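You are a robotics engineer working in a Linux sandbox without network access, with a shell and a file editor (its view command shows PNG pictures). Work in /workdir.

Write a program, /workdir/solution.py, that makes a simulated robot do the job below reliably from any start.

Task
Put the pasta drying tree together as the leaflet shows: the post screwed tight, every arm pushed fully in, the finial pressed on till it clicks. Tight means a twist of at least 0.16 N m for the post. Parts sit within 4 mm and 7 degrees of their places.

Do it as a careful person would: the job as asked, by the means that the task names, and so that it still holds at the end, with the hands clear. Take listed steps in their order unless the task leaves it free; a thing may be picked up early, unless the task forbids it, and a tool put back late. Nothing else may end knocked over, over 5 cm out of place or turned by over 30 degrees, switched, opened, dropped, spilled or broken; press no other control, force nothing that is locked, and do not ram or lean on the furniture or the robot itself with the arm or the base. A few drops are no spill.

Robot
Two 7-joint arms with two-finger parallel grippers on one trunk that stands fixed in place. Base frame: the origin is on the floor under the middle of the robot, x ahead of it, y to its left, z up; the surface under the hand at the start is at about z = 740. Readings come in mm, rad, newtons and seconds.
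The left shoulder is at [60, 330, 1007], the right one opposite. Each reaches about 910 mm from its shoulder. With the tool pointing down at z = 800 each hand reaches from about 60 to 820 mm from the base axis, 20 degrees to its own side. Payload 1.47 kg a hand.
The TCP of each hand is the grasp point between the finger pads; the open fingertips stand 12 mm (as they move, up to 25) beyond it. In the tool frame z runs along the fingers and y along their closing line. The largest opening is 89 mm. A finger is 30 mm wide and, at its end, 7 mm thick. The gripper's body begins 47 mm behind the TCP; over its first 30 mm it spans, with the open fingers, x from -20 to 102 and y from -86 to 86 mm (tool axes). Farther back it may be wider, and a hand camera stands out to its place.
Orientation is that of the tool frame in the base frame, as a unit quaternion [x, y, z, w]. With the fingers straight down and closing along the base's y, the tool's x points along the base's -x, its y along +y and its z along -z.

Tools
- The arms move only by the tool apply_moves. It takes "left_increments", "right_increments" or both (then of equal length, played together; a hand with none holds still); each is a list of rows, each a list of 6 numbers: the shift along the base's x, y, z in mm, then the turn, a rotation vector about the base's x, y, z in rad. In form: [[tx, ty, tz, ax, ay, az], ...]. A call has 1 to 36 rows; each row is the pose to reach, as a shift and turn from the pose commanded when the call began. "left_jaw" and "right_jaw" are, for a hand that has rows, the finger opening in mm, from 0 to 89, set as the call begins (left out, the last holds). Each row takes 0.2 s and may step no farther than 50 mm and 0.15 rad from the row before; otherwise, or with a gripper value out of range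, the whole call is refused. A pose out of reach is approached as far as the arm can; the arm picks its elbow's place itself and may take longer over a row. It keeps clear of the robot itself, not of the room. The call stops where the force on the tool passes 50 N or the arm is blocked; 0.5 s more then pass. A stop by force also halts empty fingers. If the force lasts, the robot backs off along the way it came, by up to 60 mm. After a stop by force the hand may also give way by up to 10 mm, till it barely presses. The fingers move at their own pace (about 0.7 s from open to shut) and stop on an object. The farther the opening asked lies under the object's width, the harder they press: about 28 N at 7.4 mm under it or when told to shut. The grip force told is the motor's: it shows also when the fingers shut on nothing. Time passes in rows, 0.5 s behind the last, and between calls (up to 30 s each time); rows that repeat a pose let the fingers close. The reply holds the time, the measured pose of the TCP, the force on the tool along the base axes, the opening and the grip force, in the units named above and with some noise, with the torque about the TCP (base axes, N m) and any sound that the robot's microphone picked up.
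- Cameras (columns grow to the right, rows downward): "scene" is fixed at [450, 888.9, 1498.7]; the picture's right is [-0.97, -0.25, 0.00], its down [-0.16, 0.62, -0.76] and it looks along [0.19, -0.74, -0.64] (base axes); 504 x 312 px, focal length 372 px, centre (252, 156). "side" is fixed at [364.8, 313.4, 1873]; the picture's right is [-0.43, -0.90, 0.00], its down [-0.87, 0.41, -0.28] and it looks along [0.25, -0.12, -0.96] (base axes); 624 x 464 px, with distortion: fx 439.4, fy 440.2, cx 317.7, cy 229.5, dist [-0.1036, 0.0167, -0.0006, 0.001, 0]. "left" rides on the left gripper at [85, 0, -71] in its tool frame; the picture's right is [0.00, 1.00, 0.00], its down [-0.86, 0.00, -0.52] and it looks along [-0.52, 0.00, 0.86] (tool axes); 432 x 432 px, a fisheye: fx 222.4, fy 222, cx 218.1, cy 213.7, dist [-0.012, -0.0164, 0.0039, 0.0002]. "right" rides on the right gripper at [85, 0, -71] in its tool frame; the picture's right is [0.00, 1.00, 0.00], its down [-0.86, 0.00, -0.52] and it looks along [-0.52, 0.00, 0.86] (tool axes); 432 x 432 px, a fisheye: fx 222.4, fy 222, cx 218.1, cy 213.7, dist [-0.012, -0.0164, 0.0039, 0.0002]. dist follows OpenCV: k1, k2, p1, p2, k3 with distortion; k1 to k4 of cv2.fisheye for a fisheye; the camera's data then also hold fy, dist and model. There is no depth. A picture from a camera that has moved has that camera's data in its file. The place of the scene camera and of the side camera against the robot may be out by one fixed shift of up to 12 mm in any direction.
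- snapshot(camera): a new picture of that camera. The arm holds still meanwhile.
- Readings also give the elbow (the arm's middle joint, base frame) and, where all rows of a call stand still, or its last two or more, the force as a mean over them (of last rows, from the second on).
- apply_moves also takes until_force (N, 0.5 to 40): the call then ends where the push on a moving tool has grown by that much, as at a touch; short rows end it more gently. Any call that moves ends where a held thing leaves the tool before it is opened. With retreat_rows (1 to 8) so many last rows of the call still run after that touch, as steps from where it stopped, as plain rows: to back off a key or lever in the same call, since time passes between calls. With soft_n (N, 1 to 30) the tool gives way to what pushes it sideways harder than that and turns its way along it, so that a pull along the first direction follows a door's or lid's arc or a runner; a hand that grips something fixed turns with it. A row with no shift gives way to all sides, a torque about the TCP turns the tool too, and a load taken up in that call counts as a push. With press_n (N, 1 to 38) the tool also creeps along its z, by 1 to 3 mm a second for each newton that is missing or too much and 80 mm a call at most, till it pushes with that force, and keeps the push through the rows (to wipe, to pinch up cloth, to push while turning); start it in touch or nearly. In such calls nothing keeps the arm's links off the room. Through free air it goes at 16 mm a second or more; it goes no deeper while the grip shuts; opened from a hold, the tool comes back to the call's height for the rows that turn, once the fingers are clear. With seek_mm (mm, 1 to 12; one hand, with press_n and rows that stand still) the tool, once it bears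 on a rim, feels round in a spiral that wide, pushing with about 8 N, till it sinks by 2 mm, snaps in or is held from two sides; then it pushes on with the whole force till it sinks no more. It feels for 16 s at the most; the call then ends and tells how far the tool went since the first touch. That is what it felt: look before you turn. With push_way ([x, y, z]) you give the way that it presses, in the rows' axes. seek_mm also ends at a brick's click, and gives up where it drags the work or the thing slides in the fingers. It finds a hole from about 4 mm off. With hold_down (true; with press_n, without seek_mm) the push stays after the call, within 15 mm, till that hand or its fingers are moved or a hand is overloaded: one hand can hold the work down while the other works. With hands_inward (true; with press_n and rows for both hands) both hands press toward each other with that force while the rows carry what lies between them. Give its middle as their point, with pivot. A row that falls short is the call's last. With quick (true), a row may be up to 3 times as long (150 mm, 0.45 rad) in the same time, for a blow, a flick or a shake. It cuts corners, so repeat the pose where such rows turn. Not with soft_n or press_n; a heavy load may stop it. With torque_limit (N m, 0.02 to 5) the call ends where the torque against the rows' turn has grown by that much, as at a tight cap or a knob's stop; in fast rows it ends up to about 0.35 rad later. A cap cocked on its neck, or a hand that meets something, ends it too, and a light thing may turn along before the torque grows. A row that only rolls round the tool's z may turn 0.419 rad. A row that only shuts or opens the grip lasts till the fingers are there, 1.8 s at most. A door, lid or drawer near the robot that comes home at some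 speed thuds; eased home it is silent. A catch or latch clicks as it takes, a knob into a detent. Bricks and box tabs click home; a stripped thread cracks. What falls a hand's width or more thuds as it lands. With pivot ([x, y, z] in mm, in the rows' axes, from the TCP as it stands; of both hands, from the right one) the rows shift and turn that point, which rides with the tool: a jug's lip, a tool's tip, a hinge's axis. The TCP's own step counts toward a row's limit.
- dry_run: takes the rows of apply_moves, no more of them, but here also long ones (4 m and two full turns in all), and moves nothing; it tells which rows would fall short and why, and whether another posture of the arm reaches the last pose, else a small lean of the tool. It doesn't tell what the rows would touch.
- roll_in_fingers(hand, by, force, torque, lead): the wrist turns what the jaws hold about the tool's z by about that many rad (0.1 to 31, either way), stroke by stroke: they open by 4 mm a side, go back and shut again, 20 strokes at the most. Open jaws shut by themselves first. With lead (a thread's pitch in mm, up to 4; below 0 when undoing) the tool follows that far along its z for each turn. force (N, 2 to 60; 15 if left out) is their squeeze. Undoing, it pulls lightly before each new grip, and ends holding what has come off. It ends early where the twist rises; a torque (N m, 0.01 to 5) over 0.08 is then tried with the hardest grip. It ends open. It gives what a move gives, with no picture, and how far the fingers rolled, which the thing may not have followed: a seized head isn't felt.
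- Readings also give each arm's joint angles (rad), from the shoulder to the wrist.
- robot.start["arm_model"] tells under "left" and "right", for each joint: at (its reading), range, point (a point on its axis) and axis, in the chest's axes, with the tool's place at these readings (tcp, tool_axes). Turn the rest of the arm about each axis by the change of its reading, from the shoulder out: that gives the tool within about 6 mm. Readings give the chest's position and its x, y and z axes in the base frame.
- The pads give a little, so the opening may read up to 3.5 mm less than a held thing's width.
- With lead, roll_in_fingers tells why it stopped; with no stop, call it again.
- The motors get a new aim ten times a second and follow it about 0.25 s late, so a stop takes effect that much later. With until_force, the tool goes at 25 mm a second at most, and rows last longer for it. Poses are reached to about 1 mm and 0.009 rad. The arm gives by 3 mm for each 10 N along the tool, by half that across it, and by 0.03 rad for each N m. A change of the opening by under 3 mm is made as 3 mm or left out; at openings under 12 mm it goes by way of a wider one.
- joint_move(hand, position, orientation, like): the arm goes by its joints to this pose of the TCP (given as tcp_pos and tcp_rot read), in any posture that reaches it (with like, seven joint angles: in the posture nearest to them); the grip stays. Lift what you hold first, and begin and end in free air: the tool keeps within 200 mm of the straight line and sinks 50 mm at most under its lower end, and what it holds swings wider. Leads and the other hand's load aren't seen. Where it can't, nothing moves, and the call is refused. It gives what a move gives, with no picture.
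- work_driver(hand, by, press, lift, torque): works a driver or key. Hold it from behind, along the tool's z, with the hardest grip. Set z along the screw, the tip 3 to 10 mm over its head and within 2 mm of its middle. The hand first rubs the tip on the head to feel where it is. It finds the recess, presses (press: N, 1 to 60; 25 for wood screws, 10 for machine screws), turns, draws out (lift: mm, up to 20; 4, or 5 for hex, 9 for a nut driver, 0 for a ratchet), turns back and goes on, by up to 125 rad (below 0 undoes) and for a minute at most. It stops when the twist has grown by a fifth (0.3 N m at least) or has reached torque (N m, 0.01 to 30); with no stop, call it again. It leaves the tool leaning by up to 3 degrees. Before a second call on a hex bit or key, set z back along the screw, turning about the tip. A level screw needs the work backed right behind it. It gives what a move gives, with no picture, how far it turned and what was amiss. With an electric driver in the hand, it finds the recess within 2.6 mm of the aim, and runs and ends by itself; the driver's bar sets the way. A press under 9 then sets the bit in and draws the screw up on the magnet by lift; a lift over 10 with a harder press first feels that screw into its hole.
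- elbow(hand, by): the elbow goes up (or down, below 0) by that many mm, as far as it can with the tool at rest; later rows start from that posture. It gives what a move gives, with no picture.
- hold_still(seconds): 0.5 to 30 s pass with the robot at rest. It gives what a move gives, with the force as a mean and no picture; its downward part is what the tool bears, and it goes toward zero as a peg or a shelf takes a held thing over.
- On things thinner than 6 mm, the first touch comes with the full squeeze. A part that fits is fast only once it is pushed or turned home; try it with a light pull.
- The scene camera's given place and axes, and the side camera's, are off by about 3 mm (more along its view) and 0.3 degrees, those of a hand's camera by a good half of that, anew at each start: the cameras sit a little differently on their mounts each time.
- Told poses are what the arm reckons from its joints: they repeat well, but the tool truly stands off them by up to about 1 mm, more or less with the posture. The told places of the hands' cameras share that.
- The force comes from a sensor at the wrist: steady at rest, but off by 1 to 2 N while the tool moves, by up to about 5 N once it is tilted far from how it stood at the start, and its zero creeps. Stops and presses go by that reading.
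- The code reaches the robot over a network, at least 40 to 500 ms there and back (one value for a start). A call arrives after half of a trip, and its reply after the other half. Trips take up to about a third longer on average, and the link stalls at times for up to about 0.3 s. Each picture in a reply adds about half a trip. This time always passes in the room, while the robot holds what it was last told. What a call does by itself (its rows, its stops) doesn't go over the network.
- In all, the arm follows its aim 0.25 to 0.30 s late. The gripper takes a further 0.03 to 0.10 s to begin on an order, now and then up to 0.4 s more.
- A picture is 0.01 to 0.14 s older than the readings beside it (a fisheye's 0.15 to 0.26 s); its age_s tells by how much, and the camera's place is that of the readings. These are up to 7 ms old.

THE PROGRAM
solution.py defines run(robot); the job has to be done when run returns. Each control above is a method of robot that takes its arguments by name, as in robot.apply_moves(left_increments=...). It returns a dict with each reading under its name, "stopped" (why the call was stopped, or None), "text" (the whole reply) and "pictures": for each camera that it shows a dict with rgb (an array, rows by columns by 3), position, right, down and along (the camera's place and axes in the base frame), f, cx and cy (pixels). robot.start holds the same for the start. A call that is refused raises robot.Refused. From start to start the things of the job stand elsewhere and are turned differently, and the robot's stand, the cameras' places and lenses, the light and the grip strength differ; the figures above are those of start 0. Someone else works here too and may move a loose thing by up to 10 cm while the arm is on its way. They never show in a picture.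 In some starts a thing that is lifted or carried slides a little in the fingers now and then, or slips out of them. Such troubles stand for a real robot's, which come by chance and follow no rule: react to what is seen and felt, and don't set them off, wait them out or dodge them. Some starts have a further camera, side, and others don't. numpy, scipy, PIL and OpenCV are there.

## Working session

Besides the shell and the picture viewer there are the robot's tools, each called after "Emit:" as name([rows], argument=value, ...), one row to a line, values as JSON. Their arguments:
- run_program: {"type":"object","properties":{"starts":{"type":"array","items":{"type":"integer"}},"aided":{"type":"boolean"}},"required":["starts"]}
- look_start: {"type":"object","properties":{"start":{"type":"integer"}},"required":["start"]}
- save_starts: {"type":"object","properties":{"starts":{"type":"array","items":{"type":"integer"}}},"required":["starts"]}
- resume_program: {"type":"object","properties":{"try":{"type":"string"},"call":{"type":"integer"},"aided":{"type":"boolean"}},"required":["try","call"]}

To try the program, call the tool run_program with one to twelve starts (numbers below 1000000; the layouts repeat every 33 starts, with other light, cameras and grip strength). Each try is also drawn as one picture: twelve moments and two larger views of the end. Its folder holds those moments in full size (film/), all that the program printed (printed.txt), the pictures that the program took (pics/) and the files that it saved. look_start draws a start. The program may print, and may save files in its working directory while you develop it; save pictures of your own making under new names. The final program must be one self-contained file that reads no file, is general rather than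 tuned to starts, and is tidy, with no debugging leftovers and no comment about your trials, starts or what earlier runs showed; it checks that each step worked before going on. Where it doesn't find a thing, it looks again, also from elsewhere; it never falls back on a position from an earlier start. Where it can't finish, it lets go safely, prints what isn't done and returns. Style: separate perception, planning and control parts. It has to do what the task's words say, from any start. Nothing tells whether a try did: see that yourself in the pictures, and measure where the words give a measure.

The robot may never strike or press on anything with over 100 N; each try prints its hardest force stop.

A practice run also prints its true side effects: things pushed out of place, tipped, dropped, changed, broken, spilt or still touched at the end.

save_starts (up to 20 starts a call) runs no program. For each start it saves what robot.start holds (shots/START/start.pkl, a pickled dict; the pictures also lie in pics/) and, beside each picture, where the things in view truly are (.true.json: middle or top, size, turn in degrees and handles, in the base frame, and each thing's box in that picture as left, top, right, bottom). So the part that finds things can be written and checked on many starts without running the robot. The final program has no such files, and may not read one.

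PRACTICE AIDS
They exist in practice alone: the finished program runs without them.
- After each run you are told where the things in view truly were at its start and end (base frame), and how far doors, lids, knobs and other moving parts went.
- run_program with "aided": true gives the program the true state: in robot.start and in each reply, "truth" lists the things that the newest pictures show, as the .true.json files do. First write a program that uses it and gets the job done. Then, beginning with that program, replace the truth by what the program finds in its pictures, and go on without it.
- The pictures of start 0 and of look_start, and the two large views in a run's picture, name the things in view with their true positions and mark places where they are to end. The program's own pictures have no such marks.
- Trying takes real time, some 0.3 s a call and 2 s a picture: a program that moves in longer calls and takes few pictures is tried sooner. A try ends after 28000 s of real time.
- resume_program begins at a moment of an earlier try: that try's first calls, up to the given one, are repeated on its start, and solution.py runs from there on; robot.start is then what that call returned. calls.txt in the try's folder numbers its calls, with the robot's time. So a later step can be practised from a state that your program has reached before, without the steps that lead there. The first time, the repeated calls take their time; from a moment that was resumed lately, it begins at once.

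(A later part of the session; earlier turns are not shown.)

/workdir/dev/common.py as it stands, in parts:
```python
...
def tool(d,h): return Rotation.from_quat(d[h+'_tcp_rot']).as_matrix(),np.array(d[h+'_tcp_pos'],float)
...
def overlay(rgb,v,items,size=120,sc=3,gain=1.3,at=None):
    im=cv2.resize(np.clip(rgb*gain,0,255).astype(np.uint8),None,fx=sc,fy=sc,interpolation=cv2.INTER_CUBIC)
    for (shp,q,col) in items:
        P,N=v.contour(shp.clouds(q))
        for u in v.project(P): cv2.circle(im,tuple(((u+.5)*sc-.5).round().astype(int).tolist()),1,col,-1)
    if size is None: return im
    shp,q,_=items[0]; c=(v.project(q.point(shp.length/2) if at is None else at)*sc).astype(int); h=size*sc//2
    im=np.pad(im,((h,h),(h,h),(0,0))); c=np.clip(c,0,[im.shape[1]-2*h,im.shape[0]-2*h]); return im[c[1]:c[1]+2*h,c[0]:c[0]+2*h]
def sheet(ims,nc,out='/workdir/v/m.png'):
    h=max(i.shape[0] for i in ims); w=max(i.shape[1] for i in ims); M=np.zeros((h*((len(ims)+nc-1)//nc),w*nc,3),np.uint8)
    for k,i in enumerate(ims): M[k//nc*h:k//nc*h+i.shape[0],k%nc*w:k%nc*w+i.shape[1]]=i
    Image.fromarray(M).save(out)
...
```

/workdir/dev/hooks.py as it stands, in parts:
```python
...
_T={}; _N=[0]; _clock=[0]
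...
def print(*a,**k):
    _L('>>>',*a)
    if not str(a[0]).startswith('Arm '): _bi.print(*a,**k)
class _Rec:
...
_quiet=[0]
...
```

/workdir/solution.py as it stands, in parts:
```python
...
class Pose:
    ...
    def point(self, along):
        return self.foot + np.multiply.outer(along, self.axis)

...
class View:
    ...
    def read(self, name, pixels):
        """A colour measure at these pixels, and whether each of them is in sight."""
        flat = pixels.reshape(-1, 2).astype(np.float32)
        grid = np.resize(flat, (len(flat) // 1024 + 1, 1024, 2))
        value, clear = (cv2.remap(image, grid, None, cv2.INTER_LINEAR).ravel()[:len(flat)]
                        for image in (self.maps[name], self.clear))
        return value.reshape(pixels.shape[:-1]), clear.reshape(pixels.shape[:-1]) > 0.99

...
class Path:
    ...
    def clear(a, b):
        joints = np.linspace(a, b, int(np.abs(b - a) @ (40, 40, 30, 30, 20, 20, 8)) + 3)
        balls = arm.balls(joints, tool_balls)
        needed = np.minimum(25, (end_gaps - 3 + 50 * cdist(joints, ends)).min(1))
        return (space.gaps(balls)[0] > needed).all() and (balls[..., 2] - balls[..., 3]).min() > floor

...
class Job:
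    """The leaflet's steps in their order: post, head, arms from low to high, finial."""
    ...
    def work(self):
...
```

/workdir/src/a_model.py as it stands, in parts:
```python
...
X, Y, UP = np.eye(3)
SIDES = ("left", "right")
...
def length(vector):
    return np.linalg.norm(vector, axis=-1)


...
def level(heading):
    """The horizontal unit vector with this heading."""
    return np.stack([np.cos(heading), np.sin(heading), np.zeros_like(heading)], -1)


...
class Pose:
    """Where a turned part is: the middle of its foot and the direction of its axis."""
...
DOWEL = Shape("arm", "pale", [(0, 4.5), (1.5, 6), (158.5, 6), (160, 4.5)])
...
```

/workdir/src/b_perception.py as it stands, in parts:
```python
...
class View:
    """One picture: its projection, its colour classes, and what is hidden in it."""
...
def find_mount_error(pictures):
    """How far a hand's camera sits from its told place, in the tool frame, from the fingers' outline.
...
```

```bash
cd /workdir && sed -n '556,640p' runs/019_start15/printed.txt | cut -c1-190; cat dev/common.py
```

```text
[408 654] == take_stock
[409 656]   L 9 [410.6 276.1 992.5] F [ 0.3  0.3 -0.5] Tz -0.05 w 11.5  
[410 657]   R 1 [ 543.8   -4.2 1042.4] F [0.2 0.4 0.6] Tz -0.01 w 60.0  
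[411 658]   R 3 [ 542.6   -2.4 1082.8] F [0.2 0.3 0.2] Tz -0.01 w 60.0  
[412 662]   L J [ 354.   290.2 1145.4] F [ 0.1  0.2 -0.1] Tz 0.03 w 11.5   Jerr 0.01
[413 664]   R J [ 354.4 -290.6 1145.2] F [-0.3  0.3  0.7] Tz -0.04 w 60.0   Jerr 0.01
[414 664]   snap left
[415 664]   snap right
[415 664]     armpattern 296 was 295 [0.4 0.3 0.2 0.2]
[416 669]   L J [709.  366.3 832.1] F [ 0.1  0.3 -0.3] Tz -0.04 w 11.5   Jerr 0.01
[417 670]   L 3 [708.4 367.5 804.5] F [ 0.3  0.5 -0.5] Tz -0.06 w 11.5  
[418 674]   L 17 [709.  366.7 778.3] F [0.4 0.1 0.9] Tz -0.04 w 11.5 until_=3 STOP stopped in row 13 (left hand): the force on the tool changed by as muc 
[419 675]   L 1 [709.  366.7 778.3] F [ 0.3  0.4 -0.3] Tz -0.07 w 29.7  
[420 676]   L 3 [703.  381.3 812.3] F [ 0.1  0.2 -0.4] Tz -0.05 w 29.7  
[420 676] == fit_arm
[420 676] GRASP left arm [618.9 353.3 760. ] tilt 45 drop 11 sense -1 cost 0.2
[421 679]   L J [686.2 387.6 888. ] F [ 0.1  0.3 -0.4] Tz -0.03 w 29.7   Jerr 0.01
[422 681]   L J [633.3 410.8 843.3] F [ 0.1  0.2 -0.5] Tz -0.04 w 29.7   Jerr 0.03
[423 683]   L 2 [631.2 407.  827.7] F [ 0.1  0.2 -0.2] Tz -0.05 w 29.7  
[424 683]   snap left
[424 683]     fit arm share 0.98 moved [0.1 0.2 0. ] turn 0.2 at [600.4 275.7 760. ] ERR [-1.3 -1.4  0. ]
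[425 684]   L 2 [630.8 405.7 826.6] F [-0.1  0.3 -0.3] Tz -0.02 w 29.7  
[426 685]   L 2 [630.7 405.6 827.4] F [ 0.   0.5 -0.3] Tz -0.03 w 29.7  
[427 686]   L 2 [631.2 406.2 827.1] F [ 0.1  0.4 -0.2] Tz -0.04 w 29.7  
[428 690]   L 12 [626.1 385.6 777.3] F [ 0.2  0.3 -0.2] Tz -0.06 w 29.7 until_=5  
[429 691]   L 1 [626.1 385.7 777.3] F [ 0.1  0.3 -0.2] Tz -0.05 w 11.5  
[430 692]   L 2 [625.8 386.1 795.4] F [ 0.2  0.3 -0.4] Tz -0.06 w 11.5  
[431 693]   L 4 [632.9 410.2 842.8] F [ 0.1  0.3 -0.6] Tz -0.05 w 11.5  
[432 698]   L J [ 353.5  289.8 1145.1] F [ 0.   0.3 -0.3] Tz 0.01 w 11.5   Jerr 0.01
[433 701]   R J [ 540.7   -2.9 1084.2] F [0.4 0.5 0. ] Tz -0.01 w 60.0   Jerr 0.05
[434 701]   snap right
[434 701]     fit base share 1.00 moved [-0.1  0.1  0. ] turn 0.0 at [541.1  -2.8 740. ] ERR [-0.9 -0.8  0. ]
[434 701]     fit head share 0.83 moved [ 0.8 -0.6  0. ] turn 0.0 at [541.9  -3.4 876. ] ERR [-0.1 -1.4  0. ]
[435 702]   R 2 [ 542.4   -3.6 1083.9] F [0.2 0.5 0.1] Tz -0.01 w 60.0  
[436 704]   R 2 [ 542.    -3.2 1084.4] F [0.3 0.7 0.2] Tz -0.01 w 60.0  
[437 706]   R 10 [ 541.3   -3.4 1041.9] F [0.2 0.7 0.3] Tz -0.01 w 60.0 until_=4  
[438 710]   L J [566.4 304.1 993.1] F [ 0.2  0.5 -0.2] Tz -0.06 w 0.0 STOP stopped (left hand): the held thing left the tool; the commanded pose  HEARD thud Jerr 0.0
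Setback: the arm slipped out of the fingers.
[438 710] == take_stock
[439 712]   L 1 [566.3 304.  993.2] F [ 0.2  0.6 -0.2] Tz -0.04 w 29.9  
[440 713]   R 3 [ 541.5   -3.5 1084.4] F [0.  0.5 0.3] Tz -0.01 w 60.0  
[441 716]   L J [ 354.1  290.4 1145.2] F [ 0.5  0.4 -0.2] Tz 0.01 w 29.9   Jerr 0.01
[442 720]   R J [ 353.2 -290.7 1146. ] F [-0.3  0.2  0.7] Tz -0.04 w 60.0   Jerr 0.01
[443 720]   snap left
[444 720]   snap right
[444 720]     find arm 760 | 1.77 [564.3 270.6] ERR [-5.7 -5.4 14. ]
[444 720]     find arm 746 | 1.94 [569.4 272.7] ERR [-0.6 -3.3  0. ]
[444 720]     find arm 772 | 1.62 [559.8 269.9] ERR [-10.2  -6.1  26. ]
[444 720]     armpattern 296 was 295 [0.4 0.3 0.2 0.2]
[444 720] == fit_arm
[444 720] GRASP left arm [661.3 342.8 760. ] tilt 45 drop 11 sense -1 cost 0.8
[445 726]   L J [675.  401.2 842.9] F [ 0.2  0.6 -0.4] Tz -0.04 w 29.9   Jerr 0.03
[446 727]   L 2 [673.8 395.4 827.3] F [ 0.   0.5 -0.4] Tz -0.02 w 29.9  
[447 727]   snap left
[447 727]     fit arm share 0.98 moved [0.2 1.3 0. ] turn 0.2 at [643.1 266.2 760. ] ERR [-1.7 -0.9  0. ]
[448 728]   L 2 [673.2 396.2 827.6] F [ 0.3  0.4 -0.5] Tz -0.06 w 29.9  
[449 729]   L 2 [674.2 396.7 826.7] F [ 0.1  0.5 -0.5] Tz -0.05 w 29.9  
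[450 730]   L 2 [673.1 396.4 827.4] F [ 0.2  0.3 -0.4] Tz -0.07 w 29.9  
[451 733]   L 12 [668.9 375.9 777.5] F [ 0.   0.6 -0.2] Tz -0.02 w 29.9 until_=5  
[452 734]   L 2 [668.9 377.3 777.2] F [ 0.1  0.7 -0.5] Tz -0.04 w 29.9  
[453 736]   L 2 [668.8 376.1 777.2] F [ 0.1  0.3 -0.2] Tz -0.05 w 29.9  
[454 737]   L 1 [668.7 376.1 777.2] F [ 0.2  0.4 -0.2] Tz -0.06 w 11.5  
[455 738]   L 2 [668.4 376.  794.9] F [ 0.   0.4 -0.5] Tz -0.03 w 11.5  
[456 739]   L 4 [674.9 401.  843.3] F [ 0.1  0.5 -0.8] Tz -0.04 w 11.5  
[457 742]   L J [ 614.3  328.9 1016.1] F [-4.1  1.  -0.9] Tz 0.25 w 0.0 STOP stopped (left hand): the held thing left the tool; the commanded pose  HEARD thud Jerr 2.02
Setback: the arm slipped out of the fingers.
[457 742] == take_stock
[458 743]   L 1 [ 618.3  327.2 1023. ] F [ 0.3  0.6 -0.2] Tz -0.07 w 29.9  
[459 746]   L J [ 353.4  290.3 1145.6] F [ 0.3  0.3 -0.5] Tz 0.01 w 29.9   Jerr 0.01
[460 746]   snap left
[461 746]   snap right
[461 746]     find arm 760 | 1.97 [647.7 282.3] ERR [-0.3  1.3  1. ]
[461 746]     find arm 746 | 1.97 [655.  281.8] ERR [  7.    0.8 -13. ]
[461 746]     find arm 772 | 1.89 [640.5 278.6] ERR [-7.5 -2.4 13. ]
[461 746]     armpattern 296 was 295 [0.4 0.3 0.2 0.2]
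[461 746] == fit_arm
[461 746] GRASP left arm [647.7 282.3 760. ] tilt 45 drop 8 sense -1 cost 1.3
[462 752]   L J [659.9 340.1 842.8] F [-0.2  0.4 -0.3] Tz -0.02 w 29.9   Jerr 0.01
[463 754]   L 2 [659.  334.6 830.5] F [ 0.1  0.4 -0.3] Tz -0.05 w 29.9  
[464 754]   snap left
[464 754]     fit arm share 0.90 moved [ 7.  -3.1  0. ] turn 5.5 at [638. 201. 760.] ERR [-0.9 -0.6  1. ]
Setback: the arm has to be taken in another way.
[464 754] == take_stock
[465 755]   L 2 [659.9 340.5 842.8] F [ 0.1  0.5 -0.3] Tz -0.05 w 29.9  
[466 759]   L J [ 353.8  290.8 1145.5] F [ 0.2  0.2 -0.5] Tz 0.02 w 29.9   Jerr 0.01
import os,sys,json,pickle,glob,time
import numpy as np
from PIL import Image
np.set_printoptions(precision=2,suppress=True,linewidth=200)
import types
S=types.ModuleType('S'); sys.modules['S']=S
for f in sorted(glob.glob('/workdir/src/[a-e]_*.py')): exec(compile(open(f).read(),f,'exec'),S.__dict__)
globals().update({k:v for k,v in S.__dict__.items() if not k.startswith('__')})
def start(s): return pickle.load(open(f'/workdir/shots/{s}/start.pkl','rb'))
def things(s):
    T={}
    for f in sorted(glob.glob(f'/workdir/shots/{s}/pics/*.true.json')):
        for t in json.load(open(f))['things']: T[(t['name'],tuple(t['centre']))]=t
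    return list(T.values())
def tool(d,h): return Rotation.from_quat(d[h+'_tcp_rot']).as_matrix(),np.array(d[h+'_tcp_pos'],float)
def pic(f):
    f=f.replace('.png',''); p=json.load(open(f+'.json')); p['rgb']=np.array(Image.open(f+'.png').convert('RGB')); return p
NAMES={'round tree base':BASE,'post':POST,'drilled head':HEAD,'ball finial':FINIAL,'dowel arm':DOWEL}
def tpose(t):
    sh=NAMES[t['name']]; c=np.array(t['centre'],float)
    if t['tilt']<10 and sh is not DOWEL: return Pose(at_height(c,t['foot_top_z'][0]),UP)
    a=level(np.radians(t['yaw'])); return Pose(c-a*sh.length/2,a)
def overlay(rgb,v,items,size=120,sc=3,gain=1.3,at=None):
    im=cv2.resize(np.clip(rgb*gain,0,255).astype(np.uint8),None,fx=sc,fy=sc,interpolation=cv2.INTER_CUBIC)
    for (shp,q,col) in items:
        P,N=v.contour(shp.clouds(q))
        for u in v.project(P): cv2.circle(im,tuple(((u+.5)*sc-.5).round().astype(int).tolist()),1,col,-1)
    if size is None: return im
    shp,q,_=items[0]; c=(v.project(q.point(shp.length/2) if at is None else at)*sc).astype(int); h=size*sc//2
    im=np.pad(im,((h,h),(h,h),(0,0))); c=np.clip(c,0,[im.shape[1]-2*h,im.shape[0]-2*h]); return im[c[1]:c[1]+2*h,c[0]:c[0]+2*h]
def sheet(ims,nc,out='/workdir/v/m.png'):
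    h=max(i.shape[0] for i in ims); w=max(i.shape[1] for i in ims); M=np.zeros((h*((len(ims)+nc-1)//nc),w*nc,3),np.uint8)
    for k,i in enumerate(ims): M[k//nc*h:k//nc*h+i.shape[0],k%nc*w:k%nc*w+i.shape[1]]=i
    Image.fromarray(M).save(out)
def handview(d,h,P=None):
    P=P or d['pictures'][h]; R,p=tool(d,h); e,sh=find_mount_error([(P,R,p,88.7)])
    v=View(P,R@e); v.hide_balls(place_balls(np.vstack([finger_balls(88.7),BODY_BALLS]),R,p)); return v
```

```bash
cd /workdir && grep -l seek_mm runs/*/calls.txt | head -20; cat > dev/rec.py <<'E'
from common import *
def load(run):
    L=[]
    with open(f'/workdir/runs/{run}/rec.pkl','rb') as f:
        try:
            while True: L.append(pickle.load(f))
        except EOFError: pass
    return L[0],L[1:]
E
cd dev && python3 - <<'E'
from rec import *
for run in ('019_start15','019_start5','019_start9'):
    s,L=load(run); print(run)
    for name,k,r,n in L:
        if name=='snapshot' and k['camera'] in SIDES:
            h=k['camera']; R,p=tool(r,h)
            if 10<r[h+'_gripper_width']<13:
                T=[t for t in r.get('truth',[]) if t['name']=='dowel arm' and length(np.array(t['centre'])-p)<70]
                for t in T: print(n,h,'p',p,'c-p',np.array(t['centre'])-p,'in tool',R.T@(np.array(t['centre'])-p),{a:b for a,b in t.items() if a in('tilt','yaw','foot_top_z')})
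E
```

```text
019_start15Traceback (most recent call last):
  File "<stdin>", line 6, in <module>
  File "/workdir/dev/common.py", line 15, in tool
    def tool(d,h): return Rotation.from_quat(d[h+'_tcp_rot']).as_matrix(),np.array(d[h+'_tcp_pos'],float)
                                             ~^^^^^^^^^^^^^^
KeyError: 'left_tcp_rot'
```

```bash
cd /workdir/dev && python3 - <<'E'
from rec import *
s,L=load('019_start15')
for name,k,r,n in L[:12]:
    print(name,n,list(r.keys()))
    if name=='snapshot': print({a:b for a,b in r['pictures'][k['camera']].items() if a!='rgb'})
print([r['truth'] for name,k,r,n in L if n==343][0][:3])
E
cat >> rec.py <<'E'
def states(run):
    s,L=load(run); st=dict(s)
    for name,k,r,n in L:
        if isinstance(r,dict): st={**st,**r}; yield name,k,st,n
E
python3 - <<'E'
from rec import *
for run in ('019_start15','019_start5','019_start9'):
    print(run)
    for name,k,r,n in states(run):
        if name=='snapshot' and k['camera'] in SIDES:
            h=k['camera']; R,p=tool(r,h)
            if 10<r[h+'_gripper_width']<13:
                T=[t for t in r.get('truth',[]) if t['name']=='dowel arm' and length(np.array(t['centre'])-p)<70]
                for t in T: print(n,h,'p',p,'c-p',np.array(t['centre'])-p,'in tool',R.T@(np.array(t['centre'])-p),*[b for a,b in t.items() if a in('tilt','yaw','foot_top_z')])
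E
```

```text
joint_move 1 ['stopped', 'text', 'clock', 'left_tcp_pos', 'left_tcp_rot', 'left_contact_force', 'left_ft_torque', 'left_gripper_width', 'left_finger_force', 'left_joint angles', 'left_elbow', 'right_tcp_pos', 'right_tcp_rot', 'right_contact_force', 'right_ft_torque', 'right_gripper_width', 'right_finger_force', 'right_joint angles', 'right_elbow', 'chest position', 'chest axes', 'truth', 'pictures']
joint_move 2 ['stopped', 'text', 'clock', 'left_tcp_pos', 'left_tcp_rot', 'left_contact_force', 'left_ft_torque', 'left_gripper_width', 'left_finger_force', 'left_joint angles', 'left_elbow', 'right_tcp_pos', 'right_tcp_rot', 'right_contact_force', 'right_ft_torque', 'right_gripper_width', 'right_finger_force', 'right_joint angles', 'right_elbow', 'chest position', 'chest axes', 'truth', 'pictures']
snapshot 3 ['stopped', 'text', 'taken', 'truth', 'pictures']
{'position': array([ 390.3,  289.6, 1249.3]), 'right': array([-0., -1., -0.]), 'down': array([-1.,  0.,  0.]), 'along': array([-0.,  0., -1.]), 'f': 222.4, 'cx': 218.1, 'cy': 213.7, 'fy': 222.0, 'dist': array([-0.01, -0.02,  0.  ,  0.  ]), 'model': 'fisheye', 'age_s': 0.228}
snapshot 4 ['stopped', 'text', 'taken', 'truth', 'pictures']
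{'position': array([ 390.7, -290.1, 1249.1]), 'right': array([ 0., -1.,  0.]), 'down': array([-1., -0.,  0.]), 'along': array([-0., -0., -1.]), 'f': 222.4, 'cx': 218.1, 'cy': 213.7, 'fy': 222.0, 'dist': array([-0.01, -0.02,  0.  ,  0.  ]), 'model': 'fisheye', 'age_s': 0.178}
joint_move 5 ['stopped', 'text', 'clock', 'left_tcp_pos', 'left_tcp_rot', 'left_contact_force', 'left_ft_torque', 'left_gripper_width', 'left_finger_force', 'left_joint angles', 'left_elbow', 'right_tcp_pos', 'right_tcp_rot', 'right_contact_force', 'right_ft_torque', 'right_gripper_width', 'right_finger_force', 'right_joint angles', 'right_elbow', 'chest position', 'chest axes', 'truth', 'pictures']
apply_moves 6 ['stopped', 'text', 'clock', 'left_tcp_pos', 'left_tcp_rot', 'left_contact_force', 'left_mean force', 'left_ft_torque', 'left_gripper_width', 'left_finger_force', 'left_joint angles', 'left_elbow', 'right_tcp_pos', 'right_tcp_rot', 'right_contact_force', 'right_mean force', 'right_ft_torque', 'right_gripper_width', 'right_finger_force', 'right_joint angles', 'right_elbow', "right joints allow a turn about the tool's z of", 'chest position', 'chest axes', 'truth', 'pictures']
snapshot 7 ['stopped', 'text', 'taken', 'truth', 'pictures']
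{'position': array([ 734.8,  -15.2, 1020. ]), 'right': array([ 0.26, -0.97, -0.  ]), 'down': array([-0.83, -0.22,  0.52]), 'along': array([-0.5 , -0.13, -0.86]), 'f': 222.4, 'cx': 218.1, 'cy': 213.7, 'fy': 222.0, 'dist': array([-0.01, -0.02,  0.  ,  0.  ]), 'model': 'fisheye', 'age_s': 0.17}
apply_moves 8 ['stopped', 'text', 'clock', 'left_tcp_pos', 'left_tcp_rot', 'left_contact_force', 'left_ft_torque', 'left_gripper_width', 'left_finger_force', 'left_joint angles', 'left_elbow', 'right_tcp_pos', 'right_tcp_rot', 'right_contact_force', 'right_ft_torque', 'right_gripper_width', 'right_finger_force', 'right_joint angles', 'right_elbow', "right joints allow a turn about the tool's z of", 'chest position', 'chest axes', 'truth', 'pictures']
snapshot 9 ['stopped', 'text', 'taken', 'truth', 'pictures']
{'position': array([736.7, -12.8, 914.1]), 'right': array([ 0.26, -0.97, -0.  ]), 'down': array([-0.83, -0.22,  0.52]), 'along': array([-0.5 , -0.13, -0.85]), 'f': 222.4, 'cx': 218.1, 'cy': 213.7, 'fy': 222.0, 'dist': array([-0.01, -0.02,  0.  ,  0.  ]), 'model': 'fisheye', 'age_s': 0.175}
apply_moves 10 ['stopped', 'text', 'clock', 'left_tcp_pos', 'left_tcp_rot', 'left_contact_force', 'left_ft_torque', 'left_gripper_width', 'left_finger_force', 'left_joint angles', 'left_elbow', 'right_tcp_pos', 'right_tcp_rot', 'right_contact_force', 'right_ft_torque', 'right_gripper_width', 'right_finger_force', 'right_joint angles', 'right_elbow', "right joints allow a turn about the tool's z of", 'chest position', 'chest axes', 'truth', 'pictures']
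apply_moves 11 ['stopped', 'text', 'clock', 'left_tcp_pos', 'left_tcp_rot', 'left_contact_force', 'left_ft_torque', 'left_gripper_width', 'left_finger_force', 'left_joint angles', 'left_elbow', 'right_tcp_pos', 'right_tcp_rot', 'right_contact_force', 'right_ft_torque', 'right_gripper_width', 'right_finger_force', 'right_joint angles', 'right_elbow', "right joints allow a turn about the tool's z of", 'chest position', 'chest axes', 'truth', 'pictures']
apply_moves 12 ['stopped', 'text', 'clock', 'left_tcp_pos', 'left_tcp_rot', 'left_contact_force', 'left_ft_torque', 'left_gripper_width', 'left_finger_force', 'left_joint angles', 'left_elbow', 'right_tcp_pos', 'right_tcp_rot', 'right_contact_force', 'right_ft_torque', 'right_gripper_width', 'right_finger_force', 'right_joint angles', 'right_elbow', "right joints allow a turn about the tool's z of", 'chest position', 'chest axes', 'truth', 'pictures']
[{'name': 'round tree base', 'centre': [542.0, -2.0, 759.0], 'size': [190.0, 190.0, 38.0], 'yaw': -83.0, 'tilt': 0, 'foot_top_z': [740.0, 778.0]}, {'name': 'drilled head', 'centre': [542.0, -2.0, 962.0], 'size': [42.0, 42.0, 172.0], 'yaw': 86.0, 'tilt': 0, 'foot_top_z': [876.0, 1048.0]}, {'name': 'dowel arm', 'centre': [619.0, 356.0, 760.0], 'size': [160.0, 12.0, 12.0], 'yaw': -104.0, 'tilt': 0, 'foot_top_z': [754.0, 766.0]}]
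019_start15
181 right p [ 556.3 -198.9  954.4] c-p [ -2.3  31.9 -18.4] in tool [ 9.49  0.04 35.66] -86.0 0 [930.0, 942.0]
191 right p [ 554.  -152.1  928.9] c-p [ -3.   32.1 -17.9] in tool [10.02 -0.56 35.48] -86.0 0 [905.0, 917.0]
226 right p [ 553.2 -151.9  944.6] c-p [ -2.2  31.9 -17.6] in tool [10.26  0.12 35.03] -86.0 0 [921.0, 934.0]
259 right p [ 552.8 -152.8  960.9] c-p [ -2.8  31.8 -16.9] in tool [10.41 -0.58 34.58] -86.0 1 [938.0, 950.0]
295 right p [ 553.6 -150.7  976.7] c-p [ -2.6  30.7 -16.7] in tool [10.28 -0.3  33.5 ] -86.0 0 [953.0, 966.0]
343 left p [553.9 149.3 993.1] c-p [ -2.9 -34.3 -19.1] in tool [10.81  0.29 37.85] 86.0 3 [965.0, 984.0]
349 left p [554.3 150.3 992.2] c-p [ -3.3 -34.3 -18.2] in tool [11.49  0.43 37.23] 85.0 3 [964.0, 983.0]
355 left p [554.8 150.  992.5] c-p [ -2.8 -34.  -19.5] in tool [11.24 -0.22 37.65] 85.0 4 [962.0, 984.0]
360 left p [553.5 148.6 993. ] c-p [ -3.5 -32.6 -20. ] in tool [10.6   0.75 36.91] 85.0 5 [960.0, 986.0]
370 left p [ 353.8  290.  1145.3] c-p [ 28.2   0.  -26.3] in tool [10.65  0.09 37.06] 180.0 16 [1091.0, 1147.0]
386 left p [478.5 135.3 992.9] c-p [ 13.5 -30.3 -20.9] in tool [10.87  0.51 37.67] 115.0 6 [958.0, 986.0]
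392 left p [477.  135.1 992.9] c-p [ 14.  -30.1 -20.9] in tool [11.25 -0.11 37.58] 115.0 6 [957.0, 987.0]
398 left p [476.4 133.3 992.4] c-p [ 13.6 -29.3 -21.4] in tool [10.33  0.48 37.34] 116.0 6 [956.0, 986.0]
404 left p [477.6 133.5 992.9] c-p [ 13.4 -29.5 -21.9] in tool [10.76  0.47 37.6 ] 115.0 7 [955.0, 987.0]
414 left p [ 353.9  290.2 1145.1] c-p [ 28.1  -0.2 -26.1] in tool [10.67 -0.08 36.84] 180.0 16 [1090.0, 1147.0]
494 left p [554.4 148.5 990.6] c-p [ -2.4 -30.5 -18.6] in tool [ 8.57 -0.22 34.76] 85.0 23 [959.0, 985.0]
499 left p [553.3 147.6 991.3] c-p [ -3.3 -31.6 -18.3] in tool [ 9.4   0.52 35.44] 85.0 23 [960.0, 985.0]
505 left p [ 353.9  289.9 1145. ] c-p [ 25.1   0.1 -28. ] in tool [ 7.03 -0.13 36.94] 180.0 30 [1082.0, 1152.0]
535 left p [554.6 149.4 993.3] c-p [ -2.6 -31.4 -21.3] in tool [ 7.33 -0.   37.32] 85.0 23 [957.0, 987.0]
541 left p [554.8 147.4 993.1] c-p [ -2.8 -31.4 -21.1] in tool [ 7.58 -0.13 37.17] 85.0 23 [957.0, 987.0]
547 left p [555.3 146.7 992.4] c-p [ -3.3 -30.7 -20.4] in tool [ 7.59  0.31 36.22] 84.0 23 [956.0, 987.0]
553 left p [557.5 145.9 992.7] c-p [ -3.5 -30.9 -20.7] in tool [ 7.65  0.25 36.56] 84.0 23 [956.0, 987.0]
562 left p [ 353.9  290.  1145.3] c-p [ 25.1   0.  -27.3] in tool [ 7.48  0.1  36.32] -180.0 29 [1084.0, 1151.0]
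581 left p [478.1 132.4 991.7] c-p [ 12.9 -28.4 -20.7] in tool [ 7.47  0.68 36.68] 116.0 23 [956.0, 986.0]
587 left p [476.3 132.  992.5] c-p [ 12.7 -28.  -20.5] in tool [ 7.29  0.69 36.22] 116.0 23 [957.0, 986.0]
593 left p [475.8 131.  992.2] c-p [ 13.2 -28.  -21.2] in tool [ 7.29  0.25 36.8 ] 116.0 23 [956.0, 987.0]
599 left p [475.6 131.1 992.6] c-p [ 13.4 -28.1 -20.6] in tool [ 7.77  0.03 36.51] 116.0 23 [956.0, 987.0]
019_start5
147 left p [467.2 169.8 953.5] c-p [ 13.8 -27.8 -16.5] in tool [ 9.9  -0.45 33.72] 116.0 0 [931.0, 943.0]
162 left p [487.7 128.5 927.6] c-p [ 13.3 -28.5 -16.6] in tool [10.01  0.27 34.12] 115.0 0 [905.0, 917.0]
195 left p [487.6 128.7 944.6] c-p [ 13.4 -28.7 -17.6] in tool [ 9.66  0.28 34.92] -65.0 1 [921.0, 934.0]
228 left p [486.4 127.6 960.4] c-p [ 14.6 -29.6 -17.4] in tool [10.86 -0.2  35.7 ] -64.0 0 [937.0, 949.0]
259 left p [487.1 127.2 977.3] c-p [ 13.9 -29.2 -17.3] in tool [10.85  0.42 35.03] -64.0 0 [953.0, 966.0]
302 right p [ 561.7 -159.5  993. ] c-p [ -1.7  32.5 -18. ] in tool [10.17 -0.02 35.77] -87.0 0 [969.0, 981.0]
309 right p [ 353.9 -290.4 1145. ] c-p [ 27.1   0.4 -26. ] in tool [ 9.77 -0.46 36.26] 180.0 14 [1094.0, 1145.0]
327 right p [ 485.9 -144.2  993.2] c-p [ 14.1  29.2 -18.2] in tool [10.15 -0.61 35.77] -117.0 1 [968.0, 981.0]
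363 right p [ 485.8 -143.5 1009.3] c-p [ 14.2  28.5 -18.3] in tool [ 9.54 -0.2  35.46] -117.0 0 [985.0, 997.0]
402 right p [ 485.4 -143.2 1024. ] c-p [ 13.6  28.2 -17. ] in tool [10.03 -0.69 34.18] -117.0 0 [1001.0, 1013.0]
439 right p [ 486.5 -143.7 1040.5] c-p [ 14.5  28.7 -17.5] in tool [10.13  0.04 35.18] -117.0 0 [1017.0, 1030.0]
019_start9
145 left p [429.3 274.2 953.7] c-p [  7.7 -31.2 -16.7] in tool [10.99  0.57 34.51] 105.0 0 [931.0, 943.0]
154 left p [440.9 229.2 928.5] c-p [  8.1 -31.2 -16.5] in tool [11.26 -0.16 34.42] 104.0 1 [906.0, 918.0]
160 left p [ 353.4  290.1 1145.4] c-p [ 27.6  -0.1 -24.4] in tool [11.03  0.06 35.15] 180.0 14 [1096.0, 1146.0]
177 left p [441.6 229.1 928.9] c-p [  7.4 -31.1 -16.9] in tool [10.59  0.66 34.57] 104.0 0 [906.0, 918.0]
183 left p [ 353.7  290.1 1145.4] c-p [ 27.3  -0.1 -24.4] in tool [10.92  0.12 34.95] 180.0 14 [1096.0, 1146.0]
218 left p [480.1 233.7 928.2] c-p [ -0.1 -31.7 -17.2] in tool [10.12 -0.17 34.62] 89.0 23 [903.0, 919.0]
224 left p [ 353.1  290.5 1145. ] c-p [ 26.9  -0.5 -25. ] in tool [10.05  0.63 35.32] -180.0 27 [1093.0, 1147.0]
241 left p [442.1 229.5 928.4] c-p [  7.9 -30.5 -17.4] in tool [ 9.84 -0.11 34.62] 104.0 23 [903.0, 919.0]
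247 left p [ 353.6  289.9 1145.4] c-p [ 26.4   0.1 -25.4] in tool [ 9.64 -0.24 35.34] 180.0 27 [1093.0, 1148.0]
284 left p [479.6 234.4 928.6] c-p [ -0.6 -32.4 -17.6] in tool [10.15  0.35 35.45] -90.0 1 [905.0, 918.0]
290 left p [ 353.6  290.  1145.4] c-p [ 27.4   0.  -25.4] in tool [10.5   0.02 35.86] 0.0 14 [1095.0, 1146.0]
308 left p [442.1 229.8 928.4] c-p [  7.9 -31.8 -17.4] in tool [10.72 -0.02 35.52] -76.0 0 [905.0, 917.0]
314 left p [ 353.6  290.6 1145.1] c-p [ 27.4  -0.6 -25.1] in tool [10.72  0.52 35.58] 0.0 14 [1095.0, 1145.0]
348 left p [480.7 234.  928.4] c-p [ -0.7 -33.  -17.4] in tool [11.15  0.13 35.61] -91.0 0 [905.0, 917.0]
354 left p [ 354.3  290.  1145.4] c-p [ 27.7   0.  -24.4] in tool [11.2  -0.04 35.17] 0.0 14 [1096.0, 1146.0]
371 left p [442.6 229.8 928.2] c-p [  7.4 -31.8 -17.2] in tool [10.93  0.61 35.24] -76.0 0 [905.0, 917.0]
401 left p [441.8 229.6 944.7] c-p [  7.2 -31.6 -17.7] in tool [10.61  0.74 35.36] -76.0 1 [921.0, 933.0]
433 left p [441.7 228.5 961.5] c-p [  7.3 -30.5 -17.5] in tool [15.8   0.44 32.25] 104.0 22 [936.0, 952.0]
465 left p [441.9 230.1 976.4] c-p [  8.1 -31.1 -17.4] in tool [10.29 -0.09 35.07] -76.0 1 [953.0, 965.0]
509 right p [479.  -68.8 993. ] c-p [  0.   31.8 -18. ] in tool [ 9.82 -0.22 35.2 ] 89.0 1 [969.0, 981.0]
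547 right p [ 477.9  -66.9 1009. ] c-p [  1.1  30.9 -17. ] in tool [ 9.9   0.52 33.86] -91.0 0 [985.0, 998.0]
581 right p [ 480.   -66.8 1024.8] c-p [  0.   31.8 -17.8] in tool [ 9.96 -0.24 35.05] -91.0 0 [1001.0, 1014.0]
617 right p [ 478.8  -68.2 1039.9] c-p [  0.2  32.2 -16.9] in tool [10.99 -0.14 34.67] -91.0 8 [1016.0, 1030.0]
```

```bash
cd /workdir/dev && python3 - <<'E'
from rec import *
ims=[]
for name,k,r,n in states('019_start15'):
    if name=='snapshot' and n in (295,343,349,360):
        P=r['pictures'][k['camera']]; ims.append(cv2.resize(P['rgb'][20:400,138:298],None,fx=2,fy=2,interpolation=cv2.INTER_CUBIC))
sheet(ims,4)
E
```

```text
(no output)
```

View /workdir/v/m.png

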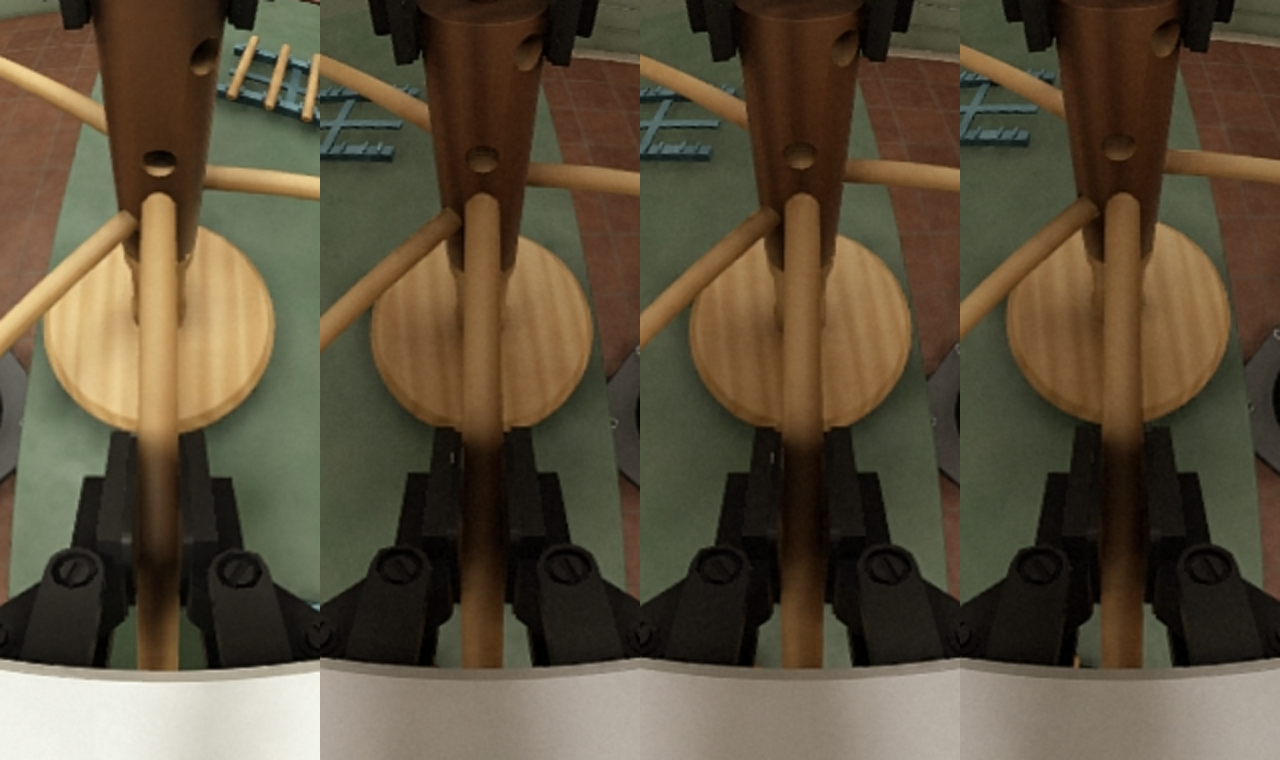

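```bash
cd /workdir/dev && grep -n mount ../runs/019_start*/printed.txt; python3 - <<'E'
from rec import *
ims=[]
s,L=load('019_start15')
err={}
for name,k,r,n in states('019_start15'):
    if name=='snapshot':
        h=k['camera']; P=r['pictures'][h]; R,p=tool(r,h)
        if h not in err: err[h]=find_mount_error([(P,R,p,88.7),(s['pictures'][h],*tool(s,h),88.7)])[0]; print(h,err[h])
    if name=='snapshot' and n in (295,343,349,360):
        v=View(P,R@err[h])
        t=[t for t in r.get('truth',[]) if t['name']=='dowel arm' and length(np.array(t['centre'])-p)<70][0]; print(n,t,np.degrees(np.arccos(-R[2,2])))
        c=np.array(t['centre']); u=level(np.radians(t['yaw'])); u*=np.sign(u@(c-p)); tl=np.arcsin((t['foot_top_z'][1]-t['foot_top_z'][0]-12)/160)
        it=[]
        for sg,col in((1,(0,255,0)),(-1,(255,0,255))):
            a=u*np.cos(tl)+sg*UP*np.sin(tl); it.append((DOWEL,Pose(c+80*a,-a),col))
        ims.append(overlay(P['rgb'],v,it,60,5,at=c+80*u))
sheet(ims,4)
E
```

```text
../runs/019_start0/printed.txt:5:[3 8]     mount [ 0.2 -1.1  1.9] 0.61
../runs/019_start0/printed.txt:7:[4 8]     mount [ 0.3 -2.2 -1.5] 0.86
../runs/019_start15/printed.txt:5:[3 8]     mount [-0.5 -0.5  1.3] 0.45
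../runs/019_start15/printed.txt:7:[4 8]     mount [ 1.8  0.6 -0.6] 0.90
../runs/019_start15/printed.txt:165:[120 224]   R 21 [541.6  -1.5 879.9] F [ 0.9 -0.3 -0.2] Tz -0.24 w 42.1 torque=0.27 STOP stopped in row 2 (right hand): the torque grew by the amount asked; th 
../runs/019_start5/printed.txt:5:[3 8]     mount [0.8 1.  4. ] 0.75
../runs/019_start5/printed.txt:7:[4 8]     mount [-0.9 -1.   0.5] 0.91
../runs/019_start5/printed.txt:123:[93 165]   L 21 [553.1  -8.1 880.5] F [ 1.1  1.1 -0.3] Tz -0.28 w 42.0 torque=0.27 STOP stopped in row 3 (left hand): the torque grew by the amount asked; the 
../runs/019_start9/printed.txt:7:[5 10]     mount [ 2.1 -1.7 -2.3] 0.78
../runs/019_start9/printed.txt:9:[6 10]     mount [ 0.1 -0.7  0.4] 0.90
../runs/019_start9/printed.txt:99:[75 134]   L 21 [478.1  82.2 880.4] F [ 0.8  1.5 -0.4] Tz -0.05 w 41.6 torque=0.27 STOP stopped in row 2 (left hand): the torque grew by the amount asked; the 
../runs/019_start9/printed.txt:103:[79 139]   L 21 [478.2  82.5 880.8] F [ 1.9  1.6 -0.1] Tz -0.18 w 41.6 torque=0.27 STOP stopped in row 2 (left hand): the torque grew by the amount asked; the 
../runs/019_start9/printed.txt:106:[82 142]   L 21 [478.2  82.4 881.1] F [ 2.4  1.5 -0.3] Tz -0.2 w 41.6 torque=0.27 STOP stopped in row 2 (left hand): the torque grew by the amount asked; the 
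../runs/019_start9/printed.txt:109:[85 146]   L 21 [478.1  82.1 881.5] F [ 2.2  0.7 -0.1] Tz -0.23 w 41.6 torque=0.27 STOP stopped in row 2 (left hand): the torque grew by the amount asked; the 
../runs/019_start9/printed.txt:112:[88 150]   L 21 [478.1  82.1 882.2] F [ 2.4  0.5 -0.3] Tz -0.31 w 41.6 torque=0.27 STOP stopped in row 2 (left hand): the torque grew by the amount asked; the 
left [-0.57 -0.47  1.45]
right [ 1.69  0.6  -0.45]
295 {'name': 'dowel arm', 'centre': [551.0, -120.0, 960.0], 'size': [160.0, 12.0, 12.0], 'yaw': -86.0, 'tilt': 0, 'foot_top_z': [953.0, 966.0]} 44.48721478414567
343 {'name': 'dowel arm', 'centre': [551.0, 115.0, 974.0], 'size': [160.0, 12.0, 12.0], 'yaw': 86.0, 'tilt': 3, 'foot_top_z': [965.0, 984.0]} 45.03578253637655
349 {'name': 'dowel arm', 'centre': [551.0, 116.0, 974.0], 'size': [160.0, 12.0, 12.0], 'yaw': 85.0, 'tilt': 3, 'foot_top_z': [964.0, 983.0]} 45.00475540839717
360 {'name': 'dowel arm', 'centre': [550.0, 116.0, 973.0], 'size': [160.0, 12.0, 12.0], 'yaw': 85.0, 'tilt': 5, 'foot_top_z': [960.0, 986.0]} 42.58091208554572
```

View /workdir/v/m.png

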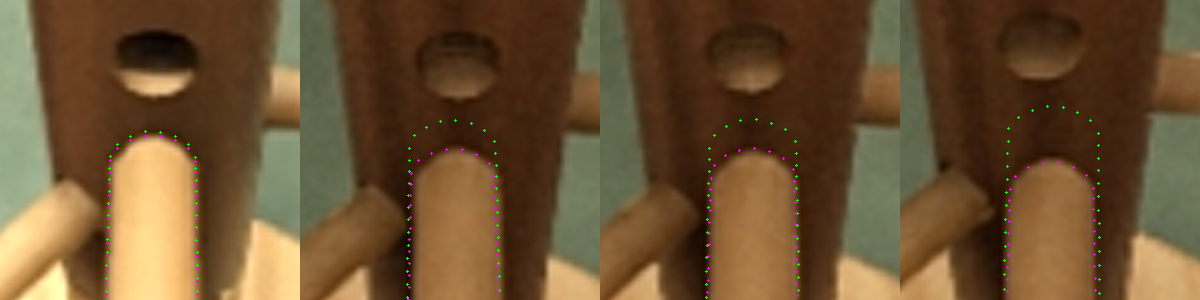

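```bash
cd /workdir/dev && cat > replay.py <<'E'
# python3 replay.py RUN n1 n2 ... : replays with the run's own solution.py and draws the fits made after those calls
import sys,types,cv2,numpy as np
from common import overlay,sheet
run=sys.argv[1]; want=[int(a) for a in sys.argv[2:] if a.isdigit()]; opt=dict(a.split('=') for a in sys.argv[2:] if '=' in a)
src=open(f'/workdir/runs/{run}/solution.py').read().split('exec(compile(open("/workdir/dev/hooks.py")')[0]
M=types.ModuleType('M'); sys.modules['M']=M; exec(compile(src,'sol','exec'),M.__dict__); exec(compile(open('/workdir/dev/hooks.py').read(),'hooks','exec'),M.__dict__)
M._T['logfile']='/tmp/replay.log'; ims=[]; keep=[]
def show(n,views,shape,pose,r):
    if n in want and (shape.name==opt.get('shape',shape.name)) and not M._quiet[0]:
        v=views[0]; rgb=M._T['pic']['rgb']*(0.45+0.55*v.clear[...,None]); keep.append((n,v,shape,pose,r))
        ims.append(overlay(rgb,v,[(shape,r[0],(0,255,0)),(shape,pose,(255,0,255))],int(opt.get('size',200)),int(opt.get('sc',2)),at=r[0].point(float(opt['at'])) if 'at' in opt else None))
M._T['show']=show
job=None
try:
    job=M.Job(M._Rec(None,run,max(want))); job.work()
except SystemExit as e: print(e)
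if ims: sheet(ims,int(opt.get('nc',4)))
E
time OMP_NUM_THREADS=1 python3 replay.py 019_start15 343 349 shape=arm size=280 at=60; tail -5 /tmp/replay.log
```

```text
Setback: the post is not where it was.
The post is tight, at 0.23 N m.
replay ended
[348 570]   L 3 [554.3 150.3 992.2] F [ 0.1  0.3 -0.3] Tz -0.05 w 11.5  
[349 570]   snap left
[349 570]     fit head share 0.94 moved [-0.1  0.   0. ] turn 0.0 at [541.1  -2.7 876. ] ERR [-0.9 -0.7  0. ]
[349 570]     fit arm share 0.92 moved [-0.2 -0.3  2.3] turn 1.2 at [544.4  35.8 977.2] ERR [-0.2 -0.5  1.6]
[349 570]     hole 4 turn -0.1 rise 1.4 share 1.00
real	0m23.041s
user	0m21.362s
sys	0m0.451s
```

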